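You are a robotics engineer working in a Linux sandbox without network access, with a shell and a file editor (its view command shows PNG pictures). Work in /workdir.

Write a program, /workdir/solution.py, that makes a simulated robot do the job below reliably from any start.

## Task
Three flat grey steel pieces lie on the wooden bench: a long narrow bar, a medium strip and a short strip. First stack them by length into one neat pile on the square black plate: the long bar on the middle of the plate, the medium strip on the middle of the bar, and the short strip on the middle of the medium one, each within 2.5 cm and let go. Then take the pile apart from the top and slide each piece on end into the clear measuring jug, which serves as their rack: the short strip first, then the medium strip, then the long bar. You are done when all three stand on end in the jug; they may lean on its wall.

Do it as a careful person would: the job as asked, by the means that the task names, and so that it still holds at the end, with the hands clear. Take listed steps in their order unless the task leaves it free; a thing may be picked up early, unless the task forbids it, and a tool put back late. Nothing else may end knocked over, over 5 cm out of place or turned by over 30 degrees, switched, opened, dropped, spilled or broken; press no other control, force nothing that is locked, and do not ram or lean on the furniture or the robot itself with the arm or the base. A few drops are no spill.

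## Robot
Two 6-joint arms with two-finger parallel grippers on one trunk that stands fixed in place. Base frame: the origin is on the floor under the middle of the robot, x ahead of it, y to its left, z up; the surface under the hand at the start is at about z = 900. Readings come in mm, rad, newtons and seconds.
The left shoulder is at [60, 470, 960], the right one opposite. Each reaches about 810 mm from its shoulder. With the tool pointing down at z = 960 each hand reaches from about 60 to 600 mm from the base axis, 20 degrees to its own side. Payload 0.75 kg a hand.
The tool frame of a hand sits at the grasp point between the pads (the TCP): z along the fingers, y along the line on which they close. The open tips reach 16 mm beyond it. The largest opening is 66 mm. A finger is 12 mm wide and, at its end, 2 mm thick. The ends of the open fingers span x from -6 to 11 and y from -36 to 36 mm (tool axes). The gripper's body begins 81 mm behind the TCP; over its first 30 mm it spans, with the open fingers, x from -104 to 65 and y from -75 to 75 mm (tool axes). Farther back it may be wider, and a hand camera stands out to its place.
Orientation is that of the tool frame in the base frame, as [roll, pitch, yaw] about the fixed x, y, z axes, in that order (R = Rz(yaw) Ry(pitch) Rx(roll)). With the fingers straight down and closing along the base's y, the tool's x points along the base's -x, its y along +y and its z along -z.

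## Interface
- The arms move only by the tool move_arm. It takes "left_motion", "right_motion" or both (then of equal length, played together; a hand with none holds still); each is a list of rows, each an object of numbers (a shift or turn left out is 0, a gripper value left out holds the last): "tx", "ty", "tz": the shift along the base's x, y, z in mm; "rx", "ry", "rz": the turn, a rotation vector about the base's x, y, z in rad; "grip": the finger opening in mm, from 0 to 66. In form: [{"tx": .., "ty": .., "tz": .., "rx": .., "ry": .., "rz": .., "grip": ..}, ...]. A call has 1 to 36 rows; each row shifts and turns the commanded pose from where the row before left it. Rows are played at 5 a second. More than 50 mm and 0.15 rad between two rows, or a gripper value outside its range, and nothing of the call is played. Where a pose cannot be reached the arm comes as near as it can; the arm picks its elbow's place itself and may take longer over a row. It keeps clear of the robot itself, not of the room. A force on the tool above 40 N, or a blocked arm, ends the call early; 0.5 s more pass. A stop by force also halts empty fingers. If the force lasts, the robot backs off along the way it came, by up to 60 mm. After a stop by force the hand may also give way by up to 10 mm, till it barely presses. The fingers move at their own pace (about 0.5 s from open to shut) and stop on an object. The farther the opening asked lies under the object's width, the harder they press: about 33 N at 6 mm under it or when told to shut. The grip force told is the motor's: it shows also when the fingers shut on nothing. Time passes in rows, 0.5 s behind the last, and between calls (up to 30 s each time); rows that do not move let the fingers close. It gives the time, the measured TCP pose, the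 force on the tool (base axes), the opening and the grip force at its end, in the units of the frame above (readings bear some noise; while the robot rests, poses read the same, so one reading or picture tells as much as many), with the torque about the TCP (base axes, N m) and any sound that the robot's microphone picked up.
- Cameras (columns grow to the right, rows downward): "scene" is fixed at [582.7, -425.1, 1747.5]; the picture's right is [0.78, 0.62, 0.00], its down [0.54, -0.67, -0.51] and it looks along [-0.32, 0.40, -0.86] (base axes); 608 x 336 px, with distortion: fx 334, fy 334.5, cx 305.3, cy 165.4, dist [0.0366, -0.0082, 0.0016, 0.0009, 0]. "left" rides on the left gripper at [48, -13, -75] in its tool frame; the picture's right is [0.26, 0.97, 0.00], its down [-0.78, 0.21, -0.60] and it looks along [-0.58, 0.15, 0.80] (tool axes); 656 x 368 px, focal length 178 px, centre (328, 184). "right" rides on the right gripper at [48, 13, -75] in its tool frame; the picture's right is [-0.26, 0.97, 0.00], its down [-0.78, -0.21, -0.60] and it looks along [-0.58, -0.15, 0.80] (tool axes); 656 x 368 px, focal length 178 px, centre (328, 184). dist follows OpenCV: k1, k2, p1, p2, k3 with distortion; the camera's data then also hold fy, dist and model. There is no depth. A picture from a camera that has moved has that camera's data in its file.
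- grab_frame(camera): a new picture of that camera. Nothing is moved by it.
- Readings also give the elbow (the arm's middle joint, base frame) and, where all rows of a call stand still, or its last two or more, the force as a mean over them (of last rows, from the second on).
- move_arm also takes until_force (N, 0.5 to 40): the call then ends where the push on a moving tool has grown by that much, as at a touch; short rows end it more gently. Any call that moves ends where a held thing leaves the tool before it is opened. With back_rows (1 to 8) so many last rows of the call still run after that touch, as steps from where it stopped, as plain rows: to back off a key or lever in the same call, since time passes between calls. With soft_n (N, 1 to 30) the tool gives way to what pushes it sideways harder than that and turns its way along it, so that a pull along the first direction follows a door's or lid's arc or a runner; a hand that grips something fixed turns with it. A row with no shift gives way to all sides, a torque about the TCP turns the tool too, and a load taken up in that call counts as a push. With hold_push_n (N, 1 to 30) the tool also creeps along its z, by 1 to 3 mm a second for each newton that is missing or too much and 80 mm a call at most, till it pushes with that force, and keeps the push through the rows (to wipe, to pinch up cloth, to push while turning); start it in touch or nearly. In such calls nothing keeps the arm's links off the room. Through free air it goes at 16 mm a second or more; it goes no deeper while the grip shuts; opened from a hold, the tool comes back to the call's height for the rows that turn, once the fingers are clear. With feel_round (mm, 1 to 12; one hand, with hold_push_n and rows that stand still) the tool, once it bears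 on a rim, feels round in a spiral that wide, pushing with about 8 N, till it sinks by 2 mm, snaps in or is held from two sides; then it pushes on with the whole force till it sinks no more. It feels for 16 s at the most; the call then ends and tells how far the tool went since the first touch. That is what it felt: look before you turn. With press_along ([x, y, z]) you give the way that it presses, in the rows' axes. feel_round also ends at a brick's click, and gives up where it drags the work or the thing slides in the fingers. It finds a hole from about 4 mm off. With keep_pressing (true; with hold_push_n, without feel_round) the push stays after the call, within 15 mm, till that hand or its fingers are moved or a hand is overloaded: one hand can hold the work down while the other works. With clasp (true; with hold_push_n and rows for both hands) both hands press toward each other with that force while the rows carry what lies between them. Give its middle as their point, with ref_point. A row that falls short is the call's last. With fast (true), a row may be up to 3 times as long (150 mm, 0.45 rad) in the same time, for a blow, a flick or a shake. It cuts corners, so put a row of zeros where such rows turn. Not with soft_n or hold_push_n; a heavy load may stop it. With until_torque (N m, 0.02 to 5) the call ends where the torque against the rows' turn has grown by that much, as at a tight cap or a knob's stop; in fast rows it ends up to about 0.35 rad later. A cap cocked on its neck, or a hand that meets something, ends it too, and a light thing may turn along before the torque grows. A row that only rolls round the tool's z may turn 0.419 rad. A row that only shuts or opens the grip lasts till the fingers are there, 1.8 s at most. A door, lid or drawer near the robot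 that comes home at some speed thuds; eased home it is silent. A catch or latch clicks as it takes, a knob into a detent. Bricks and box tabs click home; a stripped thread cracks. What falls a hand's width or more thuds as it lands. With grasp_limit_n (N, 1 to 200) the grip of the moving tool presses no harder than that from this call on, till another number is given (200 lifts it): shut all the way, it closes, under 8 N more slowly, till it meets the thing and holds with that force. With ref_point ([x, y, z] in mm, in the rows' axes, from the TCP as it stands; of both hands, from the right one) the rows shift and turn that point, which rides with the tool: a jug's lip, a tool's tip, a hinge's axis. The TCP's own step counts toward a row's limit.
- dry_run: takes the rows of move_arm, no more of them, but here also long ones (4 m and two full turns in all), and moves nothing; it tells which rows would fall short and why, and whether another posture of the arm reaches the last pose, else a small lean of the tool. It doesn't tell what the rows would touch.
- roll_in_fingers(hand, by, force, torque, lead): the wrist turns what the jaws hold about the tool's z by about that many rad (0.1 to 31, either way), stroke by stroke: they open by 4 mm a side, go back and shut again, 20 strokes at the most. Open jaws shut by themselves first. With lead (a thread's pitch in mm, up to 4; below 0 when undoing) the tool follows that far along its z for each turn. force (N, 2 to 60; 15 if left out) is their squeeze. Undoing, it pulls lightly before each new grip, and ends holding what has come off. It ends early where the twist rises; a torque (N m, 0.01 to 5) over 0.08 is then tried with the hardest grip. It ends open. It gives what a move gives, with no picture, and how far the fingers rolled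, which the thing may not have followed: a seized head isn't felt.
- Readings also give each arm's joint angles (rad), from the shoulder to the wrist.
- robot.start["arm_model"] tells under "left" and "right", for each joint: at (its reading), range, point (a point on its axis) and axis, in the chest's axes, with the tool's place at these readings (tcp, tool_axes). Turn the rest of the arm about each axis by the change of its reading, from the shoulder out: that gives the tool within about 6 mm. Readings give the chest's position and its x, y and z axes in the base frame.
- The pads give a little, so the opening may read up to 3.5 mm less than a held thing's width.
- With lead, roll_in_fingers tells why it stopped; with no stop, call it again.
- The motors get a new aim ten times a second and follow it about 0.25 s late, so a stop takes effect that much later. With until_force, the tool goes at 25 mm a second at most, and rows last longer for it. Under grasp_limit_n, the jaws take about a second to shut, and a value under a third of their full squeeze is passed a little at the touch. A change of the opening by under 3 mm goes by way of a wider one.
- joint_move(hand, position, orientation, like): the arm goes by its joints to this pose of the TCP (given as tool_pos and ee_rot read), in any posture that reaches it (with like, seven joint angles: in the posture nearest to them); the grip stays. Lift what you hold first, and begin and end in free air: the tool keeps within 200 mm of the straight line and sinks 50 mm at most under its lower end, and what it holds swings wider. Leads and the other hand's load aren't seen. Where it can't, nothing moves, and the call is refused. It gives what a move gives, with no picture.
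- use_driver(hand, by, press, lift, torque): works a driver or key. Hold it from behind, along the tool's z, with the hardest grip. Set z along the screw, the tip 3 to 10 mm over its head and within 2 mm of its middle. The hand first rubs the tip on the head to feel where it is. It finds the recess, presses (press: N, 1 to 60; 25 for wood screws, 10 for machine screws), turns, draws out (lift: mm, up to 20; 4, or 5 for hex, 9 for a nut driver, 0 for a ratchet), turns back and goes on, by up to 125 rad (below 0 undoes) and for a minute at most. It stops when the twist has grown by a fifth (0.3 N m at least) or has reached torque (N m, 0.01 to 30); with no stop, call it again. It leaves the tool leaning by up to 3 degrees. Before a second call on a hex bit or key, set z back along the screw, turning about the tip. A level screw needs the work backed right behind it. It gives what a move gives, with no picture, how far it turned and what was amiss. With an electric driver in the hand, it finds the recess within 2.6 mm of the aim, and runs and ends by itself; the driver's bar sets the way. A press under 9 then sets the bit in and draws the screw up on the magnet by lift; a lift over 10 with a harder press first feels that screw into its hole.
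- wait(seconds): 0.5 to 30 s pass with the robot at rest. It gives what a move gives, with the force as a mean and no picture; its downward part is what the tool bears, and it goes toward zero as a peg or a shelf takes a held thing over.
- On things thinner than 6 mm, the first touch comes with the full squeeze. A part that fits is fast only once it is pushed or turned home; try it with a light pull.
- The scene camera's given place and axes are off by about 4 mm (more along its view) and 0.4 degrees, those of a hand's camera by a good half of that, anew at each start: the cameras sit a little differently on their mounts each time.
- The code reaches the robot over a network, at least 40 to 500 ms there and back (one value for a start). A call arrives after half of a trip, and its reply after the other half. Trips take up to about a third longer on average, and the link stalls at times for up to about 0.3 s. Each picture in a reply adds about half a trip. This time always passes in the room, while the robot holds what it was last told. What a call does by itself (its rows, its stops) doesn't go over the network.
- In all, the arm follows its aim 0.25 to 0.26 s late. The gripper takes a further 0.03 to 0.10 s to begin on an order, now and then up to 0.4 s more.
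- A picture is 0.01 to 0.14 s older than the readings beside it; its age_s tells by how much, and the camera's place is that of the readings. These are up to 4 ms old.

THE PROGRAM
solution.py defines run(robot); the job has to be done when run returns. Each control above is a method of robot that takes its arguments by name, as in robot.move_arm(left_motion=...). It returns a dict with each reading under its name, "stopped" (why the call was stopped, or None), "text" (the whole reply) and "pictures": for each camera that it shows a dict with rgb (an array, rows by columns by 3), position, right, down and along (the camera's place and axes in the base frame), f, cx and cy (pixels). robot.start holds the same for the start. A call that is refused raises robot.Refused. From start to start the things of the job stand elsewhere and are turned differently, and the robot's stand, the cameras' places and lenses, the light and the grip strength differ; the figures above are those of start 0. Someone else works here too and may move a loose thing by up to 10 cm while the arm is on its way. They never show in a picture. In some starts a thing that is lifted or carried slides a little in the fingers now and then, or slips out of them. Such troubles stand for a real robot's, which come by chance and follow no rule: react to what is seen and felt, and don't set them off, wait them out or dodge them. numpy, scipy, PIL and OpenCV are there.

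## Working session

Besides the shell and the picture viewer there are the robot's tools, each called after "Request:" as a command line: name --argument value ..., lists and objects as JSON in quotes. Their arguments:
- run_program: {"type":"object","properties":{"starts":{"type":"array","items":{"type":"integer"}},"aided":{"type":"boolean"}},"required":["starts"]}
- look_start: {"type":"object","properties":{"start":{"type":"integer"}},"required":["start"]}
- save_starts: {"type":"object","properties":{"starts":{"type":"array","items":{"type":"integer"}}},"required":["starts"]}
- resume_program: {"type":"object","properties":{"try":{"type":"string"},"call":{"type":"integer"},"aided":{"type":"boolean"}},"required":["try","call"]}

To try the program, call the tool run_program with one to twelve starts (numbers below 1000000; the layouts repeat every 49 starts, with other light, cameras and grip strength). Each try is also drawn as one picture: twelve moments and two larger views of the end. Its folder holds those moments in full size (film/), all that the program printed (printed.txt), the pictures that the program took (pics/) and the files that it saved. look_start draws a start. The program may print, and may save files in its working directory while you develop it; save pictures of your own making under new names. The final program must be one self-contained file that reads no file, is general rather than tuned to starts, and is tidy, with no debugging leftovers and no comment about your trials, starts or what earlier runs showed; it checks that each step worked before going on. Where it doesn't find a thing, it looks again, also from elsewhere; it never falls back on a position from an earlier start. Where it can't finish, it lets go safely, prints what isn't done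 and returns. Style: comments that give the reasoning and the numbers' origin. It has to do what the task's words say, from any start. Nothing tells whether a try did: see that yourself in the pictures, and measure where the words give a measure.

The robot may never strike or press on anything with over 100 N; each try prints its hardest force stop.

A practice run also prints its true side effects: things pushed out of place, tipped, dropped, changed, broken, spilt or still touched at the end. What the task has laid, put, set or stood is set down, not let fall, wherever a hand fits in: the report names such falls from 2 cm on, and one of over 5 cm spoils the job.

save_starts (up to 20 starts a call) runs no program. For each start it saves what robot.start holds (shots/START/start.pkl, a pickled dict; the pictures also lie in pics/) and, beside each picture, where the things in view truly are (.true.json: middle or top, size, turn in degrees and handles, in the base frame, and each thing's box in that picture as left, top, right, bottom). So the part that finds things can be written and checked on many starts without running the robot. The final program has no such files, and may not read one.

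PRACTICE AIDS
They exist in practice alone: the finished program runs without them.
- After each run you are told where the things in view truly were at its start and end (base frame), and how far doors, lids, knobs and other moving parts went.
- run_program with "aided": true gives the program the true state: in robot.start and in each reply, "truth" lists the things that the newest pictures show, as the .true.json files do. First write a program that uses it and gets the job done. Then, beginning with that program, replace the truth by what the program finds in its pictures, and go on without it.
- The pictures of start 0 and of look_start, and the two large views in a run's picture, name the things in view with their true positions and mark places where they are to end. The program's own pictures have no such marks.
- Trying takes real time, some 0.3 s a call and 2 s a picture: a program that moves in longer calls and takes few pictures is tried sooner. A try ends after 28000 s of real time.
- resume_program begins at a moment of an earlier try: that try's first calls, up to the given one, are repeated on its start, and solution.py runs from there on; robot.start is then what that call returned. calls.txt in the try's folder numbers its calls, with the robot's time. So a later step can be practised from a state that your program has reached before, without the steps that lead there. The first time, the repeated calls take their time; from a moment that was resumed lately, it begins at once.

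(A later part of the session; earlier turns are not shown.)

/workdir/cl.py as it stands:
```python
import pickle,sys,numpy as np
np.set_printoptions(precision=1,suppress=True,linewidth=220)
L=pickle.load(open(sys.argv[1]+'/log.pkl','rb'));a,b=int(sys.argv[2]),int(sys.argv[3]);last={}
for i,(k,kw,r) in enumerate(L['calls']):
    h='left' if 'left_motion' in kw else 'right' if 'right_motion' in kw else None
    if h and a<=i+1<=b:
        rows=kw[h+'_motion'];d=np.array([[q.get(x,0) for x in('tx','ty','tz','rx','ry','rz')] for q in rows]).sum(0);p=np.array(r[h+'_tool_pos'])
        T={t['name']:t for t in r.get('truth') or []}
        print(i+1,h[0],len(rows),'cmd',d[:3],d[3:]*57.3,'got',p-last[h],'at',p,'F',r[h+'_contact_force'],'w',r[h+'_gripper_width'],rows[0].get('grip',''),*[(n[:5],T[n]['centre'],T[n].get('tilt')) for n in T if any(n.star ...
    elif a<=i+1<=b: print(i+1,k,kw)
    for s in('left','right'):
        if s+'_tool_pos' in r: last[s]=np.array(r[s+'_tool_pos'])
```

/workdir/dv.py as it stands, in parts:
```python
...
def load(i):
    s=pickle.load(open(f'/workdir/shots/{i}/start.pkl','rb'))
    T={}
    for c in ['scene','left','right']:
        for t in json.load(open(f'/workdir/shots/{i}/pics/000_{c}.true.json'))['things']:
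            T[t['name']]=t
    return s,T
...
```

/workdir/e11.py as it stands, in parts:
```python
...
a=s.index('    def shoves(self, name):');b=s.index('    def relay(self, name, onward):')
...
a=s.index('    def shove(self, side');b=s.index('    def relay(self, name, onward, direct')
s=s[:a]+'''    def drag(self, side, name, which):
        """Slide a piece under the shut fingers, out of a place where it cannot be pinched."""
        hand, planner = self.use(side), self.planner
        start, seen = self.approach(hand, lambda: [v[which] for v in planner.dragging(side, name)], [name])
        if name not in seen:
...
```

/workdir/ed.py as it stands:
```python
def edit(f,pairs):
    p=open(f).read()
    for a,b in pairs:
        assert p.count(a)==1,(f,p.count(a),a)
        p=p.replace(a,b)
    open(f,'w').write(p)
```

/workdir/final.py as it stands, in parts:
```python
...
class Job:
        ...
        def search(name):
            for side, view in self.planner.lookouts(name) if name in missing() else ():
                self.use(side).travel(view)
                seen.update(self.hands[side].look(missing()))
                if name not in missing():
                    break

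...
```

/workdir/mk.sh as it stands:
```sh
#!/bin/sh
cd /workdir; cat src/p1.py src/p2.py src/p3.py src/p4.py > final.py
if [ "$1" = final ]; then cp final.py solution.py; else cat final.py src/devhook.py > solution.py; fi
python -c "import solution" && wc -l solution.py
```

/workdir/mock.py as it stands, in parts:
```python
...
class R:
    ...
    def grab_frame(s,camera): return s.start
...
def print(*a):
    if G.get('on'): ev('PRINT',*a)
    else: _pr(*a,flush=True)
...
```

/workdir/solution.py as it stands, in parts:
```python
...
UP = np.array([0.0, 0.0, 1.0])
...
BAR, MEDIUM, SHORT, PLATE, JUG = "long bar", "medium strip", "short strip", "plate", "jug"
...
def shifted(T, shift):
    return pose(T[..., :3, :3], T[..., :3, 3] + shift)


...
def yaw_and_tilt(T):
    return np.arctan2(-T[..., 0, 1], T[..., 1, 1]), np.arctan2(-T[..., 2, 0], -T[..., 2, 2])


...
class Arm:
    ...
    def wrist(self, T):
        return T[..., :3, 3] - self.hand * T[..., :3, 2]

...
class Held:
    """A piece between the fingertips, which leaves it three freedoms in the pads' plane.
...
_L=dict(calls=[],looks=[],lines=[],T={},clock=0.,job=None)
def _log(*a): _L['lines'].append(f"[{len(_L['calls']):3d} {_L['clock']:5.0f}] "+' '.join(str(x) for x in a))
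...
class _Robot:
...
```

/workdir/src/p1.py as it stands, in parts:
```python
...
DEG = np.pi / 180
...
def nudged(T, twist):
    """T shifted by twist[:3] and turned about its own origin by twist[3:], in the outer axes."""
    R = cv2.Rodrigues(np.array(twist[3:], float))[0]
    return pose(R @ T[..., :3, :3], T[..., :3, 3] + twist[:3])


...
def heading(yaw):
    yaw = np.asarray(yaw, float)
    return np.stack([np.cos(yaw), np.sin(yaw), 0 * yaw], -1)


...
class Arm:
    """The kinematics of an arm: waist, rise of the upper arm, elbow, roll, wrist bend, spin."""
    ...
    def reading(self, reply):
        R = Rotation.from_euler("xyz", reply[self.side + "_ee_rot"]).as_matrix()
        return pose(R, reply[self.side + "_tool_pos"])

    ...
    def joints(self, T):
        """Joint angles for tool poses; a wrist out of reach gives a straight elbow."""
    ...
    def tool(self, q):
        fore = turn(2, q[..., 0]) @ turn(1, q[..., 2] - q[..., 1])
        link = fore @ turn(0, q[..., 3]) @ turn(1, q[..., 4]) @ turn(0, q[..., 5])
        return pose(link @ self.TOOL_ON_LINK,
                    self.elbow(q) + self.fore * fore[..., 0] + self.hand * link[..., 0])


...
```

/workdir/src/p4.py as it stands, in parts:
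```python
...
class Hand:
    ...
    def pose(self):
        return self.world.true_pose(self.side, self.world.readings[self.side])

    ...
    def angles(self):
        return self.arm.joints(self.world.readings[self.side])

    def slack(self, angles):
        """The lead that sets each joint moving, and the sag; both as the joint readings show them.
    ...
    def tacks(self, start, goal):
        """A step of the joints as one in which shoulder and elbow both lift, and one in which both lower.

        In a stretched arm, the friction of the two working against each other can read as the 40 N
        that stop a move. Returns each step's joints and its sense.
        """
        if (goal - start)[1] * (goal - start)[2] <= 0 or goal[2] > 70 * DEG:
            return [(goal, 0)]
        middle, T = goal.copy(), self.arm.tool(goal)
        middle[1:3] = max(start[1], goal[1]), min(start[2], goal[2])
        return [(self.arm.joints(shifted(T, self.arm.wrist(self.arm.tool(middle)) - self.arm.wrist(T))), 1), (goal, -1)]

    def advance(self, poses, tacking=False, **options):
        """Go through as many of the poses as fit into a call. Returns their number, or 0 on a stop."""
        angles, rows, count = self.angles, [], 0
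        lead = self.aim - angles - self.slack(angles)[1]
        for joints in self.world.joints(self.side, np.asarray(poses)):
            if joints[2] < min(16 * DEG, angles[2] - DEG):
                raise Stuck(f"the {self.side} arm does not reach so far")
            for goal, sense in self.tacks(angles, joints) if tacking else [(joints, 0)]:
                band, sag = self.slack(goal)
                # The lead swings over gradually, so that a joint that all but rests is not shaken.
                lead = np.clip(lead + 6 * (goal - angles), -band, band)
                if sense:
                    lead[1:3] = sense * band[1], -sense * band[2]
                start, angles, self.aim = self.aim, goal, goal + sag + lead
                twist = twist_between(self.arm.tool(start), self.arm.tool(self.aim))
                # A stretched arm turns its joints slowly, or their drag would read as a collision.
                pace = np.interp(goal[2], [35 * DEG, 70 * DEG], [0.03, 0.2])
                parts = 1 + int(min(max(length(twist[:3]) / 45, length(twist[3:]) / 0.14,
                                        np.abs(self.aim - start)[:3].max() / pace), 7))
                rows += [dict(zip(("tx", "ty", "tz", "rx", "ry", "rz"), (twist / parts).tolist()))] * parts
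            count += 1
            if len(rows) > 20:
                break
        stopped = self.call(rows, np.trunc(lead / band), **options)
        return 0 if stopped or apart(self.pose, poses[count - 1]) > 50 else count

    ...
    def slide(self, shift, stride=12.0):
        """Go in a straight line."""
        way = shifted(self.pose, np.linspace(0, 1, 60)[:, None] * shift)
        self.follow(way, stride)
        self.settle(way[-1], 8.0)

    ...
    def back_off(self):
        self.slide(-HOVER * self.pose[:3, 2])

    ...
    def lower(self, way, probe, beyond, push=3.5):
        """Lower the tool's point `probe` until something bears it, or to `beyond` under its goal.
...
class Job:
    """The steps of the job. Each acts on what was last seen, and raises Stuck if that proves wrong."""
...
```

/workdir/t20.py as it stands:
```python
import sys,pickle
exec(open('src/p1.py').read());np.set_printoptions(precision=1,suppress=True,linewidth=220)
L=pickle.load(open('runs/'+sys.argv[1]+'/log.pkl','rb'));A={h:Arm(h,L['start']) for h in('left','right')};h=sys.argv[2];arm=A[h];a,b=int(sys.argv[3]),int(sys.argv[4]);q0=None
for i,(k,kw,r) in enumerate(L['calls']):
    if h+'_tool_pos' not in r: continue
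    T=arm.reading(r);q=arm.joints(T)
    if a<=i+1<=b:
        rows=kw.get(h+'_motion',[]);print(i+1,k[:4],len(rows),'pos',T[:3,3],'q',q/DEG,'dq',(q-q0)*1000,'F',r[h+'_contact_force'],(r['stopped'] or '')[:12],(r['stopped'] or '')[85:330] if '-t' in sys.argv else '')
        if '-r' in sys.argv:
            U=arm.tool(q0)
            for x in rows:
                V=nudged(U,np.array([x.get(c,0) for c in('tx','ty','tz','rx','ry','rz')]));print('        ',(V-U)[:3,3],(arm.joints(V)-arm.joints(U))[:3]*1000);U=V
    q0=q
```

```bash
cd /workdir; export OMP_NUM_THREADS=1; cat > t21.py <<'E'
import sys,pickle,glob,re
exec(open('src/p1.py').read());np.set_printoptions(precision=0,suppress=True,linewidth=220)
rec=[]
for d in sorted(glob.glob('runs/*/log.pkl')):
    if int(d[5:8])<10: continue
    L=pickle.load(open(d,'rb'))
    if not isinstance(L,dict) or 'calls' not in L: continue
    A={h:Arm(h,L['start']) for h in('left','right')};q0={h:a.joints(a.reading(L['start'])) for h,a in A.items()};ns=0;fr={'left':[],'right':[]}
    for i,(k,kw,r) in enumerate(L['calls']):
        if 'left_tool_pos' not in r: continue
        q={h:a.joints(a.reading(r)) for h,a in A.items()};h='left' if 'left_motion' in kw else 'right' if 'right_motion' in kw else None
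        if h:
            arm=A[h];rows=kw[h+'_motion'];U=arm.tool(q0[h]);dq=[];Q=[]
            for x in rows:
                V=nudged(U,np.array([x.get(c,0) for c in('tx','ty','tz','rx','ry','rz')]));dq.append((arm.joints(V)-arm.joints(U))[:3]*1000);Q.append(arm.joints(V));U=V
            F=np.array(r[h+'_contact_force']);Fr=F@heading(q[h][0]);held=r[h+'_finger_force']>5
            if r['stopped'] and 'force' in r['stopped']:
                m=re.search(r'row (\d+)',r['stopped']);n=int(m.group(1)) if m else len(rows);ns+=1
                if ns<7: print(d[5:-8],i+1,h[0],'held' if held else '    ','row',n,'/',len(rows),'el0 %.0f'%(q0[h][2]/DEG),'el1 %.0f'%(q[h][2]/DEG),'dq',dq[max(n-2,0)][1:],dq[n-1][1:],'z %.0f'%r[h+'_tool_pos'][2])
            elif len(rows)>1 and dq[-1][1]>5 and dq[-1][2]>5 and q[h][2]<62*DEG: fr[h].append((round(q[h][2]/DEG),round(Fr),int(held)))
        q0=q
    print('  ',d[5:-8],'stops',ns,{h[0]:'%.1f'%np.median([f*np.sin(e*DEG/2)/np.sin(25*DEG) for e,f,_ in v]) for h,v in fr.items() if v},'min',sorted(sum(fr.values(),[]))[:4])
E
python t21.py
```

```text
010_start13 402 l held row 3 / 26 el0 33 el1 34 dq [10. 15.] [11. 16.] z 1069
010_start13 404 l held row 5 / 5 el0 34 el1 37 dq [27. 25.] [20. 18.] z 1054
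   010_start13 stops 2 {'l': '24.5', 'r': '25.8'} min [(23, 28, 0), (28, 35, 0), (33, 21, 1), (33, 23, 0)]
011_start0 156 l held row 1 / 1 el0 13 el1 19 dq [42. 91.] [42. 91.] z 1026
011_start0 255 r held row 4 / 4 el0 33 el1 35 dq [24. 20.] [23. 18.] z 935
   011_start0 stops 2 {'l': '21.5', 'r': '26.3'} min [(4, 18, 1), (32, 34, 0), (36, 26, 0), (36, 34, 0)]
011_start13 175 l held row 3 / 3 el0 35 el1 35 dq [ 20. -12.] [17.  0.] z 942
011_start13 177 l held row 4 / 4 el0 35 el1 37 dq [21. 10.] [20.  8.] z 943
   011_start13 stops 2 {'l': '25.0', 'r': '25.0'} min [(33, 30, 0), (36, 20, 1), (36, 26, 1), (37, 12, 0)]
013_start0 334 l held row 3 / 3 el0 3 el1 2 dq [-35. -37.] [-17.   0.] z 984
013_start0 339 l held row 11 / 12 el0 5 el1 18 dq [12. 23.] [12. 22.] z 955
013_start0 341 l held row 4 / 4 el0 18 el1 21 dq [25. 27.] [24. 24.] z 950
013_start0 343 l held row 3 / 3 el0 21 el1 22 dq [30. 21.] [27. 16.] z 945
013_start0 345 l held row 3 / 3 el0 22 el1 24 dq [28. 13.] [25.  8.] z 949
013_start0 349 l held row 3 / 10 el0 26 el1 27 dq [15. 26.] [15. 25.] z 990
   013_start0 stops 7 {'l': '1.3', 'r': '25.2'} min [(5, -9, 0), (6, -15, 0), (6, -11, 0), (6, -4, 0)]
   013_start13 stops 0 {'l': '27.0', 'r': '27.2'} min [(42, 29, 0), (42, 31, 1), (44, 23, 0), (46, 31, 1)]
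   013_start17 stops 0 {'l': '24.8', 'r': '28.7'} min [(49, 29, 0), (51, 26, 0), (52, 21, 0), (52, 28, 0)]
   013_start5 stops 0 {'l': '23.2', 'r': '22.6'} min [(46, 28, 1), (47, 4, 1), (48, 27, 1), (49, 26, 0)]
   017_start0 stops 0 {'l': '26.9', 'r': '25.3'} min [(39, 32, 1), (44, 25, 0), (45, 24, 0), (45, 27, 0)]
   017_start17 stops 0 {'l': '24.0', 'r': '29.0'} min [(38, 31, 1), (50, 21, 0), (50, 29, 0), (51, 24, 0)]
   017_start32 stops 0 {'l': '22.1', 'r': '30.3'} min [(38, 26, 1), (43, 26, 0), (48, 23, 0), (51, 19, 0)]
017_start6 175 l held row 4 / 13 el0 20 el1 25 dq [18. 30.] [17. 28.] z 1045
017_start6 177 l held row 6 / 10 el0 24 el1 30 dq [23. 24.] [22. 22.] z 1040
017_start6 179 l held row 5 / 8 el0 30 el1 33 dq [24. 13.] [24. 40.] z 1047
   017_start6 stops 3 {'l': '24.8', 'r': '26.5'} min [(39, 39, 1), (40, 36, 1), (43, 33, 1), (50, 27, 0)]
   018_start1 stops 0 {'l': '28.5', 'r': '25.8'} min [(38, 27, 0), (48, 22, 1), (48, 30, 1), (49, 26, 0)]
018_start17 206 r held row 4 / 4 el0 49 el1 55 dq [34. 38.] [33. 36.] z 937
018_start17 210 r held row 1 / 1 el0 58 el1 58 dq [53. 12.] [53. 12.] z 937
018_start17 212 r held row 2 / 2 el0 58 el1 58 dq [46.  8.] [42. -0.] z 937
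018_start17 217 r held row 2 / 2 el0 58 el1 59 dq [47. 13.] [43.  6.] z 937
018_start17 220 r held row 1 / 1 el0 59 el1 59 dq [49.  3.] [49.  3.] z 937
018_start17 222 r held row 2 / 2 el0 59 el1 59 dq [44.  4.] [40. -4.] z 937
   018_start17 stops 36 {'l': '23.9', 'r': '29.6'} min [(39, 30, 0), (41, 30, 0), (43, 20, 0), (44, 27, 0)]
018_start41 218 r held row 2 / 2 el0 57 el1 56 dq [66.  2.] [8. 0.] z 948
018_start41 220 r held row 3 / 3 el0 56 el1 57 dq [50. 13.] [  8. -11.] z 942
018_start41 222 r held row 3 / 3 el0 57 el1 57 dq [50. -3.] [ 8. -1.] z 942
018_start41 224 r held row 3 / 3 el0 57 el1 57 dq [49. -4.] [ 8. -1.] z 942
018_start41 228 r held row 2 / 2 el0 56 el1 56 dq [61. -7.] [ 7. -3.] z 949
018_start41 231 r held row 1 / 1 el0 56 el1 55 dq [69.  5.] [69.  5.] z 949
   018_start41 stops 23 {'l': '27.2', 'r': '27.8'} min [(38, 21, 1), (39, 30, 0), (54, 24, 0), (54, 25, 0)]
   018_start6 stops 0 {'l': '25.6', 'r': '27.1'} min [(49, 27, 0), (51, 20, 0), (51, 28, 0), (51, 28, 1)]
   019_start0 stops 0 {'l': '22.2', 'r': '24.1'} min [(44, 25, 0), (58, 21, 0)]
   019_start41 stops 0 {'l': '25.3', 'r': '28.4'} min [(39, 30, 0), (55, 26, 0), (62, 22, 0)]
020_start17 319 r held row 4 / 4 el0 43 el1 51 dq [33. 36.] [32. 34.] z 933
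020_start17 321 r held row 10 / 10 el0 51 el1 50 dq [36. -7.] [-44.  41.] z 931
020_start17 323 r held row 10 / 10 el0 50 el1 49 dq [36. -7.] [-44.  41.] z 931
020_start17 325 r held row 9 / 9 el0 49 el1 49 dq [36. -7.] [-44.  41.] z 931
020_start17 483 r held row 4 / 4 el0 44 el1 52 dq [33. 37.] [32. 34.] z 923
020_start17 485 r held row 10 / 10 el0 52 el1 51 dq [37. -7.] [-44.  42.] z 921
   020_start17 stops 21 {'l': '22.3', 'r': '28.4'} min [(31, 33, 1), (35, 31, 0), (38, 29, 0), (43, 29, 0)]
   020_start36 stops 0 {'l': '23.0', 'r': '25.0'} min [(46, 29, 0), (49, 22, 0), (50, 18, 0), (50, 25, 0)]
   020_start38 stops 0 {'l': '19.9', 'r': '19.5'} min [(41, 24, 0), (52, 13, 0), (53, 13, 0), (53, 14, 0)]
   020_start41 stops 0 {'l': '27.6', 'r': '30.0'} min [(39, 30, 0), (40, 33, 0), (43, 32, 0), (44, 31, 0)]
```

```bash
cd /workdir; export OMP_NUM_THREADS=1; python t20.py 017_start6 left 173 183 | cut -c1-170; python t20.py 010_start13 left 400 407| cut -c1-170; python t20.py 020_start17 right 563 568 -r| cut -c1-170
```

```text
174 move 1 pos [ 420.1    6.6 1065.2] q [-65.6  34.2  19.5  43.2  92.7 -74.7] dq [-1.  -0.7 -1.3  2.9 -0.4  0.7] F [-7.6, 16.8, -8.0]  
175 move 13 pos [ 419.7    7.1 1044.8] q [-65.6  35.   24.8  43.2  90.5 -75.9] dq [ -0.3  12.8  91.3  -0.9 -39.3 -20.3] F [-13.2, 33.2, -14.3] stopped in r 
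176 wait 0 pos [ 419.9    6.6 1044.4] q [-65.6  34.8  24.4  43.   90.5 -75.7] dq [ 0.5 -3.3 -5.7 -2.2  1.2  2.7] F [-12.3, 30.3, -12.6]  
177 move 10 pos [ 416.7   11.3 1040.4] q [-65.8  37.4  30.2  43.3  88.3 -76.9] dq [ -2.8  46.4 100.5   4.6 -39.4 -20.4] F [-13.5, 32.6, -14.2] stopped in r 
178 wait 0 pos [ 416.7   11.1 1040.4] q [-65.8  37.5  30.2  43.3  88.2 -77. ] dq [-0.1  0.5  0.8 -0.3 -1.5 -1. ] F [-12.4, 29.0, -12.5]  
179 move 8 pos [ 415.5   14.  1046.7] q [-65.8  39.5  33.   43.5  86.7 -77.3] dq [ -0.8  36.3  48.1   4.7 -25.4  -6. ] F [-5.2, 14.3, -5.9] stopped in r 
180 wait 0 pos [ 415.6   13.8 1045.5] q [-65.8  39.5  33.1  43.5  86.6 -77.4] dq [ 0.3 -1.1  1.5 -0.8 -1.6 -0.9] F [-5.3, 13.8, -5.6]  
181 move 7 pos [ 415.8   30.2 1067.8] q [-65.3  47.1  43.1  45.1  81.1 -76.6] dq [  7.8 132.1 174.9  28.7 -97.2  13.4] F [12.5, -30.9, 4.0]  
182 move 12 pos [ 427.8  169.4 1224.7] q [-41.7  77.7  55.4   6.2  70.8 -11.4] dq [ 412.   535.4  213.9 -679.2 -179.9 1138. ] F [14.0, -13.6, 6.8]  
183 move 5 pos [ 410.1  200.6 1201.6] q [-36.8  79.4  57.9  -1.8  79.3   0. ] dq [  86.6   29.3   44.6 -140.7  148.9  199.5] F [14.3, -12.7, 9.5]  
400 move 1 pos [ 390.6  -65.4 1075.7] q [-67.9  40.8  29.8  33.9  70.8 -50.6] dq [ 0.  -4.4  2.5  0.9 -1.6  0.3] F [-0.1, 1.0, -1.1]  
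401 move 3 pos [ 418.5  -73.3 1068.8] q [-65.2  40.6  32.7  33.8  61.7 -45.7] dq [  47.7   -3.1   50.1   -3.2 -160.4   85.2] F [7.7, -19.6, -0.3]  
402 move 26 pos [ 434.7  -73.8 1069.2] q [-63.3  40.9  33.9  32.5  57.  -42.6] dq [ 33.8   4.5  21.9 -21.4 -80.8  53.6] F [-11.6, 25.1, -13.3] stopped in r 
403 wait 0 pos [ 432.7  -74.4 1069. ] q [-63.5  40.8  33.8  32.7  57.4 -42.8] dq [-4.3 -0.7 -1.6  2.9  6.  -3.2] F [-9.9, 25.1, -12.5]  
404 move 5 pos [ 418.7  -71.9 1054.3] q [-64.7  41.9  37.5  33.1  58.  -44.3] dq [-20.2  19.3  63.6   6.7  11.3 -25.1] F [-14.0, 26.0, -11.6] stopped in r 
405 wait 0 pos [ 419.7  -73.3 1054.4] q [-64.6  41.6  36.9  33.   58.  -43.9] dq [  0.9  -6.5 -10.8  -1.9   0.2   6.1] F [-12.1, 24.0, -10.0]  
406 move 5 pos [ 398.9  -66.5 1053. ] q [-66.4  44.2  40.9  33.8  59.8 -45.2] dq [-31.3  46.5  71.   14.2  31.5 -22.2] F [14.7, -32.4, 0.6]  
407 move 1 pos [ 389.7  -59.9 1084.3] q [-67.2  47.6  41.5  34.2  61.  -45.7] dq [-12.8  58.8   9.6   6.6  20.6  -8.5] F [8.4, -15.9, -4.3]  
563 move 3 pos [ 573.8 -119.9  932.7] q [34.5 42.  53.4 -1.1 48.4 -3.2] dq [  2.6   7.7  20.5 -11.1  -7.8  17.2] F [20.8, 13.2, -3.1]  
         [ 0.3 -0.4 23.5] [-0.1 41.2  7.2]
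         [ 0.3 -0.4 23.5] [-0.  37.6  0.9]
         [ -2.   -1.3 -31.3] [ -0.  -41.6  13.4]
564 move 2 pos [ 579.  -114.5  946.8] q [34.5 42.1 51.6 -0.5 48.4 -4.3] dq [ -0.1   1.8 -32.6  10.6   0.1 -19.3] F [17.3, 12.9, -20.0]  
         [ 2.7  1.8 27.6] [-1.2 37.4 -9.9]
         [ 2.7  1.8 27.6] [ -1.4  32.1 -18.1]
565 move 1 pos [ 578.2 -117.   945.2] q [34.4 42.1 51.5 -0.6 49.1 -4.3] dq [-2.3 -0.7 -0.4 -1.1 12.7 -0.2] F [-20.8, -15.1, -8.7] stopped in r 
         [-3.4 -6.3  3.5] [-2.7 26.3 33.1]
566 wait 0 pos [ 578.4 -116.8  945.3] q [34.4 42.1 51.6 -0.6 49.  -4.3] dq [ 0.   0.2  0.7  0.2 -2.5  0. ] F [-19.3, -13.3, -7.2]  
567 move 2 pos [ 575.3 -119.4  936.5] q [34.5 42.3 53.4 -1.  47.9 -3.5] dq [  1.    3.5  32.5  -6.9 -18.7  14.5] F [17.7, 11.1, -0.6]  
         [-2.1 -2.5 39.4] [-0.4 69.   7.1]
         [ -1.1  -0.7 -33.9] [ -0.  -42.   24.5]
568 move 2 pos [ 579.  -115.5  960.7] q [34.4 43.2 51.1 -0.3 49.2 -4.5] dq [ -0.7  16.2 -41.1  10.8  23.2 -17.3] F [1.7, 1.9, -16.5]  
         [ 1.4  1.2 25.2] [ -0.6  34.3 -10.8]
         [ 1.4  1.2 25.2] [ -0.6  30.  -17.8]
```

```bash
cd /workdir; export OMP_NUM_THREADS=1; cat > e15.py <<'E'
from ed import edit
edit('src/p4.py',[
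('''        """A step of the joints as one in which shoulder and elbow both lift, and one in which both lower.

        In a stretched arm, the friction of the two working against each other can read as the 40 N
        that stop a move. Returns each step's joints and its sense.
        """
        if (goal - start)[1] * (goal - start)[2] <= 0 or goal[2] > 70 * DEG:
            return [(goal, 0)]
        middle, T = goal.copy(), self.arm.tool(goal)
        middle[1:3] = max(start[1], goal[1]), min(start[2], goal[2])
        return [(self.arm.joints(shifted(T, self.arm.wrist(self.arm.tool(middle)) - self.arm.wrist(T))), 1), (goal, -1)]
''','''        """A step of the joints in which shoulder and elbow take turns, first the one that lifts the hand.

        In a stretched arm, the friction of the two working against each other can read as the 40 N
        that stop a move. Returns the joints for each part of the step, and which way the two are driven.
        """
        senses = np.sign(goal - start)[1:3]
        if senses[0] != senses[1] or goal[2] > 70 * DEG:
            return [(goal, senses)]
        middle, T = goal.copy(), self.arm.tool(goal)
        middle[1:3] = max(start[1], goal[1]), min(start[2], goal[2])
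        middle = self.arm.joints(shifted(T, self.arm.wrist(self.arm.tool(middle)) - self.arm.wrist(T)))
        first = senses * (senses == [1, -1])
        return [(start, 0), (middle, first), (middle, 0), (goal, senses - first)]
'''),
('''            for goal, sense in self.tacks(angles, joints) if tacking else [(joints, 0)]:
''','''            for goal, senses in self.tacks(angles, joints) if tacking else [(joints, None)]:
'''),
('''                if sense:
                    lead[1:3] = sense * band[1], -sense * band[2]
''','''                if tacking:
                    lead[1:3] = senses * band[1:3]
'''),
('''                pace = np.interp(goal[2], [35 * DEG, 70 * DEG], [0.03, 0.2])
''','''                pace = np.interp(goal[2], [40 * DEG, 55 * DEG, 70 * DEG], [0.022, 0.05, 0.2])
'''),
('''            if len(rows) > 20:
''','''            if len(rows) > (4 if tacking else 20):  # a call takes 36, and each part of a step up to 8
'''),
])
E
python e15.py; ./mk.sh; cat >> solution.py <<'E'
def run(robot):
    try:
        job=Job(_Robot(robot));h=job.hands['right'];T0=h.pose
        h.aim=h.angles+h.slack(h.angles)[1]-h.slack(h.angles)[0]
        h.held=Held(BAR,yaw_and_tilt(T0)[1]-np.pi/2,0.,-4.)
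        def say(t): _log(t,'el %.0f'%(h.angles[2]/DEG),h.pose[:3,3],h.width);print(_L['lines'][-1])
        h.back_off();say('lifted')
        out=heading(h.angles[0]);T1=shifted(h.pose,UP*40);h.slide(UP*40);say('up')
        for el in (42,34,27,22):
            d=next(d for d in range(0,200) if h.arm.joints(shifted(T1,out*d))[2]<el*DEG)
            try:
                h.slide(shifted(T1,out*d)[:3,3]-h.pose[:3,3]);say('out')
                h.back_off();say('back')
                h.slide(T1[:3,3]-h.pose[:3,3]);say('home')
            except Stuck as e: say(str(e))
    finally:
        open('log.txt','w').write('\n'.join(_L['lines'])+'\n')
        _pk.dump(dict(start={k:v for k,v in robot.start.items()},calls=_L['calls'],looks=_L['looks']),open('log.pkl','wb'))
E
sed -n 1,4p runs/020_start17/calls.txt; sed -n 480,486p runs/020_start17/calls.txt | cut -c1-200
```

```text
2204 solution.py
1 1.3 s move_arm
2 5.5 s move_arm
3 6.8 s move_arm
4 8.7 s move_arm
480 659.4 s move_arm
481 659.8 s grab_frame
482 661.2 s move_arm
483 663.2 s move_arm
484 665.0 s wait
485 667.9 s move_arm
486 669.7 s wait
```

Request:
resume_program --try "020_start17" --call 482 --aided true

```text
start 17: the program crashed; ended at 656 s after 0 calls; force stops 4, the hardest at 40 N; side effects: burr bar is still touched; picture: runs/021_start17/film.png
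truly, at the start (base frame, mm): sawn flat bar middle [637.0, -246.0, 905.0], turned -180.0 degrees; scaly cover plate middle [612.0, -94.0, 903.0], turned -158.0 degrees; long butt strip middle [562.0, -341.0, 904.0], turned -180.0 degrees; short butt strip middle [607.0, 320.0, 904.0], turned -180.0 degrees; water jug middle [596.0, 189.0, 972.0], turned 170.0 degrees
truly, at the end (base frame, mm): sawn flat bar middle [614.0, -96.0, 911.0], turned -144.0 degrees; scaly cover plate middle [612.0, -94.0, 903.0], turned -159.0 degrees; long butt strip middle [619.0, 185.0, 969.0], turned 151.0 degrees; short butt strip middle [623.0, 186.0, 953.0], turned -36.0 degrees; jug top [612.0, 186.0, 904.0], turned 172.0 degrees; tin of primer middle [800.0, -60.0, 958.0], turned -180.0 degrees; lid middle [800.0, -60.0, 1019.0], turned -180.0 degrees; right fitting bench drawer middle [498.0, -229.0, 778.0], slid to 0.0 (shut 0.0, open 415.0); vice jaw middle [305.0, 720.0, 970.0], slid to -0.0 (shut 0.0, open 80.0); water jug middle [598.0, 189.0, 972.0], turned 172.0 degrees; steel offcut middle [785.0, 137.0, 918.0], turned 30.0 degrees; vice screw bar middle [230.0, 720.0, 946.0], turned to -0.0 degrees (shut 0.0, open 200.0); steel offcut middle [837.0, 136.0, 918.0], turned -40.0 degrees; scrap dish middle [810.0, 160.0, 921.0], turned -180.0 degrees; steel offcut middle [787.0, 183.0, 918.0], turned -110.0 degrees; steel offcut middle [834.0, 183.0, 918.0], turned -180.0 degrees
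truly, parts that move: vice jaw slides from 0 (shut) to 80 (open) mm: -0 at the start, -0 to -0 on the way, -0 at the end; vice screw bar turns from 0 (shut) to 200 (open) degrees: -0 at the start, -0 to -0 on the way, -0 at the end; left fitting bench drawer slides from 0 (shut) to 415 (open) mm: 0 at the start, 0 to 0 on the way, 0 at the end; right fitting bench drawer slides from 0 (shut) to 415 (open) mm: 0 at the start, 0 to 0 on the way, 0 at the end
Traceback (most recent call last):
  File "solution.py", line 2207, in run
    job=Job(_Robot(robot));h=job.hands['right'];T0=h.pose
  File "solution.py", line 1626, in __init__
    self.world = World({side: Arm(side, robot.start) for side in ("left", "right")})
                              ~~~^^^^^^^^^^^^^^^^^^^
  File "solution.py", line 165, in __init__
    self.mount = np.linalg.inv(self.reading(start)) @ camera_pose(start["pictures"][side])
                                                                  ~~~~~~~~~~~~~~~~~^^^^^^
KeyError: 'left'
```

```bash
cd /workdir; python - <<'E'
s=open('solution.py').read()
s=s.replace("        job=Job(_Robot(robot));h=","        robot.start['pictures']={c:robot.grab_frame(camera=c)['pictures'][c] for c in('scene','left','right')}\n        job=Job(_Robot(robot));h=")
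open('solution.py','w').write(s)
open('tk.py','w').write(s[s.rindex('def run(robot):'):])
E
```

```text
(no output)
```

Request:
resume_program --try "020_start17" --call 482 --aided true

```text
start 17: the program crashed; ended at 676 s after 13 calls; force stops 4, the hardest at 40 N; side effects: burr bar is still touched; picture: runs/022_start17/film.png
truly, at the start (base frame, mm): sawn flat bar middle [637.0, -246.0, 905.0], turned -180.0 degrees; scaly cover plate middle [612.0, -94.0, 903.0], turned -158.0 degrees; long butt strip middle [562.0, -341.0, 904.0], turned -180.0 degrees; short butt strip middle [607.0, 320.0, 904.0], turned -180.0 degrees; water jug middle [596.0, 189.0, 972.0], turned 170.0 degrees
truly, at the end (base frame, mm): sawn flat bar middle [593.0, -109.0, 911.0], turned -144.0 degrees; scaly cover plate middle [612.0, -94.0, 903.0], turned -159.0 degrees; long butt strip middle [619.0, 185.0, 969.0], turned 151.0 degrees; short butt strip middle [623.0, 186.0, 953.0], turned -36.0 degrees; jug top [612.0, 186.0, 904.0], turned 172.0 degrees; tin of primer middle [800.0, -60.0, 958.0], turned -180.0 degrees; lid middle [800.0, -60.0, 1019.0], turned -180.0 degrees; vice jaw middle [305.0, 720.0, 970.0], slid to -0.0 (shut 0.0, open 80.0); vice screw bar middle [230.0, 720.0, 946.0], turned to -0.0 degrees (shut 0.0, open 200.0); water jug middle [598.0, 189.0, 972.0], turned 172.0 degrees; steel offcut middle [785.0, 137.0, 918.0], turned 30.0 degrees; steel offcut middle [837.0, 136.0, 918.0], turned -40.0 degrees; scrap dish middle [810.0, 160.0, 921.0], turned -180.0 degrees; steel offcut middle [787.0, 183.0, 918.0], turned -110.0 degrees; steel offcut middle [834.0, 183.0, 918.0], turned -180.0 degrees; sanding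 block middle [845.0, -450.0, 915.0], turned -180.0 degrees
truly, parts that move: vice jaw slides from 0 (shut) to 80 (open) mm: -0 at the start, -0 to -0 on the way, -0 at the end; vice screw bar turns from 0 (shut) to 200 (open) degrees: -0 at the start, -0 to -0 on the way, -0 at the end
Traceback (most recent call last):
  File "solution.py", line 2212, in run
    h.back_off();say('lifted')
    ~~~~~~~~~~^^
  File "solution.py", line 1560, in back_off
    self.slide(-HOVER * self.pose[:3, 2])
    ~~~~~~~~~~^^^^^^^^^^^^^^^^^^^^^^^^^^^
  File "solution.py", line 1544, in slide
    self.follow(way, stride)
    ~~~~~~~~~~~^^^^^^^^^^^^^
  File "solution.py", line 1539, in follow
    self.play(chunk)
    ~~~~~~~~~^^^^^^^
  File "solution.py", line 1527, in play
    raise Stuck(f"the {self.side} arm is blocked")
<run_path>.Stuck: the right arm is blocked
```

```bash
cd /workdir; export OMP_NUM_THREADS=1; python t20.py 022_start17 right 1 20 -r | cut -c1-170; python cl.py runs/022_start17 1 20 sawn | cut -c1-220
```

```text
Traceback (most recent call last):
  File "/workdir/t20.py", line 8, in <module>
    rows=kw.get(h+'_motion',[]);print(i+1,k[:4],len(rows),'pos',T[:3,3],'q',q/DEG,'dq',(q-q0)*1000,'F',r[h+'_contact_force'],(r['stopped'] or '')[:12],(r['stopped'] or '')[85:330] if '-t' in sys.argv else '')
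                                                                                        ~^~~
TypeError: unsupported operand type(s) for -: 'float' and 'NoneType'
Traceback (most recent call last):
  File "/workdir/cl.py", line 9, in <module>
    print(i+1,h[0],len(rows),'cmd',d[:3],d[3:]*57.3,'got',p-last[h],'at',p,'F',r[h+'_contact_force'],'w',r[h+'_gripper_width'],rows[0].get('grip',''),*[(n[:5],T[n]['centre'],T[n].get('tilt')) for n in T if any(n.startswith(x) for x in sys.argv[4:])])
                                                            ~~~~^^^
KeyError: 'right'
```

```bash
cd /workdir; export OMP_NUM_THREADS=1; sed -i 's/q0=None/q0=arm.joints(arm.reading(L["start"]))/' t20.py; python t20.py 022_start17 right 1 20 -r | cut -c1-170
```

```text
1 move 6 pos [ 593.6 -107.2  924. ] q [34.2 39.  51.4 -0.1 42.6 -5. ] dq [  0.5  79.1 118.1  -4.7   9.1   5.6] F [9.0, 5.2, 1.9] stopped in r 
         [-1.7 -1.1 10.2] [ 0.  24.1 14.7]
         [-1.7 -1.1 10.2] [ 0.  23.3 13.1]
         [-1.7 -1.1 10.2] [ 0.  22.6 11.5]
         [-4.2 -2.8  5.4] [ 0.  25.2 26.9]
         [-5.5 -3.7  7. ] [ 0.  31.9 32.8]
         [-6.4 -4.3  6. ] [ 0.  30.9 30.5]
2 wait 0 pos [ 593.2 -107.2  922.7] q [34.2 39.  51.7  0.  42.3 -5. ] dq [-0.1  0.1  4.5  2.2 -4.3 -0.9] F [7.8, 6.1, 1.0]  
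3 move 7 pos [603.4 -99.2 929.4] q [34.2 37.3 48.1  0.3 42.3 -5.1] dq [  0.2 -28.9 -62.    5.7  -0.7  -1.9] F [-6.2, -3.9, -1.3]  
         [-1.2 -0.8  9.2] [ 0.  20.4  9.7]
         [ 2.9  2.3 10.4] [ -0.2   2.7 -24.3]
         [ 2.9  2.3 10.4] [ -0.2   1.6 -26. ]
         [ 2.9  2.3 10.4] [ -0.2   0.4 -27.8]
         [-1.2 -0.8 -3.4] [ 0.  -0.5  7.3]
         [  2.8   1.9 -15.2] [ -0.  -28.1  -1.3]
         [  2.8   1.9 -15.2] [ -0.  -29.7  -4.7]
4 move 5 pos [ 600.6 -102.7  922.3] q [34.2 37.5 49.4 -0.1 42.1 -5.2] dq [-0.5  2.7 22.6 -7.5 -3.7 -1.6] F [26.4, 18.5, -3.0]  
         [-1.2 -0.8  9.6] [ 0.  20.7  9.9]
         [-1.  -1.7 13.6] [-0.3 24.8  3.9]
         [-1.  -1.7 13.6] [-0.3 23.6  1.5]
         [  0.3   0.2 -12.8] [ -0.  -21.   -2.5]
         [-0.8 -0.5 -7.6] [ 0.  -1.1 23.9]
5 move 5 pos [ 599.  -103.7  922.2] q [34.2 37.5 49.3 -0.  42.9 -5.2] dq [-0.2  1.3 -1.6  1.4 14.2 -0.3] F [7.2, 3.9, 2.4] stopped in r 
         [ 1.3  0.8 -9.5] [ -0.  -21.8 -12.3]
         [-2.6 -1.4 21.9] [-0.1 43.4 12.8]
         [-2.6 -1.4 21.9] [-0.1 40.3  6.5]
         [  0.4   0.3 -12.6] [ -0.  -22.3  -5.3]
         [-1.  -0.7 -9.8] [ 0.  -2.4 29.1]
6 wait 0 pos [ 599.1 -103.7  922.2] q [34.2 37.6 49.4  0.  42.7 -5.2] dq [-0.2  0.8  2.3  0.4 -3.4 -0.3] F [3.6, 3.6, 2.7]  
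7 move 5 pos [ 595.5 -105.9  922.5] q [34.2 38.1 50.1 -0.1 43.4 -5. ] dq [ 0.6  9.6 11.  -1.3 12.8  3.8] F [-3.8, -2.2, -1.5] stopped in r 
         [-1.1 -0.8  9.5] [ 0.  20.6  9.8]
         [-2.1 -0.5 21.9] [ 0.3 39.7  7.1]
         [-2.1 -0.5 21.9] [ 0.4 36.6  1.2]
         [  0.4   0.3 -12.6] [ -0.  -20.8  -2.3]
         [-1.  -0.7 -9.7] [ 0.  -1.4 30.3]
8 wait 0 pos [ 595.6 -105.9  922.5] q [34.2 38.1 50.  -0.  43.4 -5.1] dq [-0.2 -0.3 -0.5  0.3  0.1 -2. ] F [-4.2, -2.8, -0.5]  
9 move 5 pos [ 593.4 -106.   922.5] q [34.2 38.8 51.4  0.5 42.4 -5.3] dq [ -0.4  11.3  22.9  10.3 -17.8  -3.3] F [-14.8, -10.9, -4.1] stopped in r 
         [-1.2 -0.8  9.4] [ 0.  20.5  9.8]
         [ 0.1  0.7 20.9] [-0.2 34.9  6.3]
         [ 0.1  0.7 20.9] [-0.2 32.   1.4]
         [  0.4   0.3 -12.6] [ -0.  -20.8  -2.3]
         [-1.7 -1.2 -7.6] [ 0.  -1.1 20.3]
10 wait 0 pos [ 593.3 -106.   922.6] q [34.2 38.7 51.2  0.5 42.6 -5.2] dq [ 0.2 -0.7 -2.5 -0.7  3.8  2.2] F [-11.4, -8.5, -3.4]  
```

```bash
cd /workdir; export OMP_NUM_THREADS=1; cat > e16.py <<'E'
from ed import edit
edit('src/p4.py',[
('''(twist / parts).tolist()))] * parts
''','''(twist / parts).tolist()))] * parts
                rows += [{"tz": 0.0}] * (3 * tacking)  # the joints take half a second to catch up
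'''),
('''np.abs(self.aim - start)[:3].max() / pace), 7))''','''np.abs(self.aim - start)[:3].max() / pace), 5 if tacking else 7))'''),
('''            if len(rows) > (4 if tacking else 20):  # a call takes 36, and each part of a step up to 8
''','''            if tacking or len(rows) > 20:
'''),
])
E
python e16.py; ./mk.sh; cat tk.py >> solution.py
```

```text
2205 solution.py
```

Request:
resume_program --try "020_start17" --call 482 --aided true

```text
start 17: the program crashed; ended at 684 s after 13 calls; force stops 4, the hardest at 40 N; side effects: burr bar is still touched; picture: runs/023_start17/film.png
truly, at the start (base frame, mm): sawn flat bar middle [637.0, -246.0, 905.0], turned -180.0 degrees; scaly cover plate middle [612.0, -94.0, 903.0], turned -158.0 degrees; long butt strip middle [562.0, -341.0, 904.0], turned -180.0 degrees; short butt strip middle [607.0, 320.0, 904.0], turned -180.0 degrees; water jug middle [596.0, 189.0, 972.0], turned 170.0 degrees
truly, at the end (base frame, mm): sawn flat bar middle [594.0, -108.0, 911.0], turned -144.0 degrees; scaly cover plate middle [612.0, -94.0, 903.0], turned -159.0 degrees; long butt strip middle [619.0, 185.0, 969.0], turned 151.0 degrees; short butt strip middle [623.0, 186.0, 953.0], turned -36.0 degrees; jug top [612.0, 186.0, 904.0], turned 172.0 degrees; tin of primer middle [800.0, -60.0, 958.0], turned -180.0 degrees; lid middle [800.0, -60.0, 1019.0], turned -180.0 degrees; vice jaw middle [305.0, 720.0, 970.0], slid to -0.0 (shut 0.0, open 80.0); vice screw bar middle [230.0, 720.0, 946.0], turned to -0.0 degrees (shut 0.0, open 200.0); water jug middle [598.0, 189.0, 972.0], turned 172.0 degrees; steel offcut middle [785.0, 137.0, 918.0], turned 30.0 degrees; steel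 offcut middle [837.0, 136.0, 918.0], turned -40.0 degrees; scrap dish middle [810.0, 160.0, 921.0], turned -180.0 degrees; steel offcut middle [787.0, 183.0, 918.0], turned -110.0 degrees; steel offcut middle [834.0, 183.0, 918.0], turned -180.0 degrees; sanding block middle [845.0, -450.0, 915.0], turned -180.0 degrees
truly, parts that move: vice jaw slides from 0 (shut) to 80 (open) mm: -0 at the start, -0 to -0 on the way, -0 at the end; vice screw bar turns from 0 (shut) to 200 (open) degrees: -0 at the start, -0 to -0 on the way, -0 at the end
Traceback (most recent call last):
  File "solution.py", line 2213, in run
    h.back_off();say('lifted')
    ~~~~~~~~~~^^
  File "solution.py", line 1561, in back_off
    self.slide(-HOVER * self.pose[:3, 2])
    ~~~~~~~~~~^^^^^^^^^^^^^^^^^^^^^^^^^^^
  File "solution.py", line 1545, in slide
    self.follow(way, stride)
    ~~~~~~~~~~~^^^^^^^^^^^^^
  File "solution.py", line 1540, in follow
    self.play(chunk)
    ~~~~~~~~~^^^^^^^
  File "solution.py", line 1528, in play
    raise Stuck(f"the {self.side} arm is blocked")
<run_path>.Stuck: the right arm is blocked
```

```bash
cd /workdir; export OMP_NUM_THREADS=1; sed -i "s/(r\['stopped'\] or '')\[:12\]/(r['stopped'] or '')[:18]/" t20.py; python t20.py 023_start17 right 1 20 -r | cut -c1-170 | grep -v "\[0. 0. 0.\] \[" | grep -v "\[ *-\?0. *-\?0. *-\?0.\] \["
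```

```text
1 move 6 pos [ 594.1 -107.7  925.2] q [34.2 39.  51.3 -0.4 42.6 -4.8] dq [  0.6  80.4 117.  -10.3  10.1   8.2] F [-4.2, -4.3, -0.5] stopped in row 6 ( 
         [-1.7 -1.1 10.2] [ 0.  24.1 14.7]
         [-1.7 -1.1 10.2] [ 0.  23.3 13.1]
         [-1.7 -1.1 10.2] [ 0.  22.6 11.5]
         [-4.2 -2.8  5.4] [ 0.  25.2 26.9]
         [-5.5 -3.7  7. ] [ 0.  31.9 32.8]
         [-6.4 -4.3  6. ] [ 0.  30.9 30.5]
2 wait 0 pos [ 594.1 -107.8  924.8] q [34.2 39.  51.2 -0.4 42.8 -4.8] dq [-0.1 -1.3 -1.7 -0.2  2.4 -0.1] F [-3.5, -3.7, -0.5]  
3 move 19 pos [604.5 -97.8 930.4] q [34.2 37.3 48.1  0.6 41.7 -4.9] dq [  0.1 -29.3 -54.4  17.7 -19.5  -2.1] F [2.0, 0.5, 1.0]  
         [-1.2 -0.8  9.3] [ 0.  20.4  9.7]
         [2.6 2.5 9.7] [ -0.2   2.4 -22.3]
         [2.6 2.5 9.7] [ -0.2   1.4 -23.8]
         [2.6 2.5 9.7] [ -0.2   0.4 -25.3]
         [-1.2 -0.8 -3.4] [ 0.  -0.5  7.3]
         [  2.8   1.9 -15.2] [ -0.  -28.1  -1.3]
         [  2.8   1.9 -15.2] [ -0.  -29.8  -4.7]
4 move 17 pos [ 600.7 -101.8  925.1] q [34.2 37.4 48.7  0.2 42.8 -5.7] dq [ -0.6   1.8   9.6  -5.9  20.9 -13.2] F [18.2, 12.5, -2.9]  
         [-1.2 -0.8  9.6] [ 0.  20.7  9.9]
         [-1.5 -2.4 13. ] [-0.2 24.8  3.8]
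         [-1.5 -2.4 13. ] [-0.2 23.7  1.5]
         [  0.3   0.2 -12.8] [ -0.  -21.   -2.5]
         [-0.8 -0.5 -7.5] [ 0.  -1.1 23.7]
5 move 18 pos [ 595.6 -105.9  922.3] q [34.2 38.  49.8  0.1 43.8 -5.1] dq [-0.5 10.6 19.2 -1.5 16.  10.6] F [-20.5, -13.2, -5.2] stopped in row 15  
         [ 1.3  0.9 -9.5] [ -0.  -21.8 -12.4]
         [-2.4 -1.8 22.4] [-0.2 44.3 13.4]
         [-2.4 -1.8 22.4] [-0.1 41.   6.7]
         [  0.5   0.3 -12.6] [ -0.  -22.4  -5.4]
         [-0.7 -0.4 -6.8] [ 0.  -1.4 20.6]
         [-0.7 -0.4 -6.8] [ 0.  -2.  19.6]
6 wait 0 pos [ 595.7 -105.8  922.3] q [34.2 38.  49.7  0.1 43.8 -5.1] dq [ 0.  -0.6 -1.1 -0.   0.5  0.1] F [-17.1, -12.5, -4.6]  
7 move 17 pos [ 595.2 -106.   922.2] q [34.3 38.1 50.  -0.3 43.6 -4.8] dq [ 2.   2.5  5.1 -8.4 -3.2  4.4] F [-14.2, -8.5, -4.0] stopped in row 8 ( 
         [-1.1 -0.8  9.4] [ 0.  20.5  9.8]
         [-0.   1.  21.8] [ 1.2 36.5  6.7]
         [-0.   1.  21.8] [ 1.2 33.4  1.3]
         [  0.4   0.3 -12.6] [ -0.  -20.8  -2.3]
         [-2.  -1.3 -9.3] [ 0.  -1.3 25.6]
8 wait 0 pos [ 595.5 -105.8  922.2] q [34.3 38.  49.8 -0.3 43.7 -4.8] dq [-0.  -1.5 -2.7  0.   1.2 -0. ] F [6.3, 4.2, 3.5]  
9 move 17 pos [ 594.4 -104.7  922.6] q [34.3 38.2 50.1  0.2 43.5 -4.8] dq [ 0.5  2.8  4.6  8.6 -3.9  0.1] F [4.7, 1.6, 0.3] stopped in row 9 ( 
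         [-1.1 -0.8  9.4] [ 0.  20.5  9.8]
         [ 0.2  0.7 21.5] [-0.8 35.9  6.6]
         [ 0.2  0.7 21.5] [-0.8 32.9  1.3]
         [  0.4   0.3 -12.6] [ -0.  -20.8  -2.3]
         [-1.9 -1.3 -8.6] [ 0.  -1.2 23.5]
10 wait 0 pos [ 594.4 -104.7  922.4] q [34.3 38.2 50.1  0.5 43.5 -5.1] dq [-1.3 -0.4 -0.1  6.   0.1 -4.6] F [0.6, -0.1, 1.1]  
```

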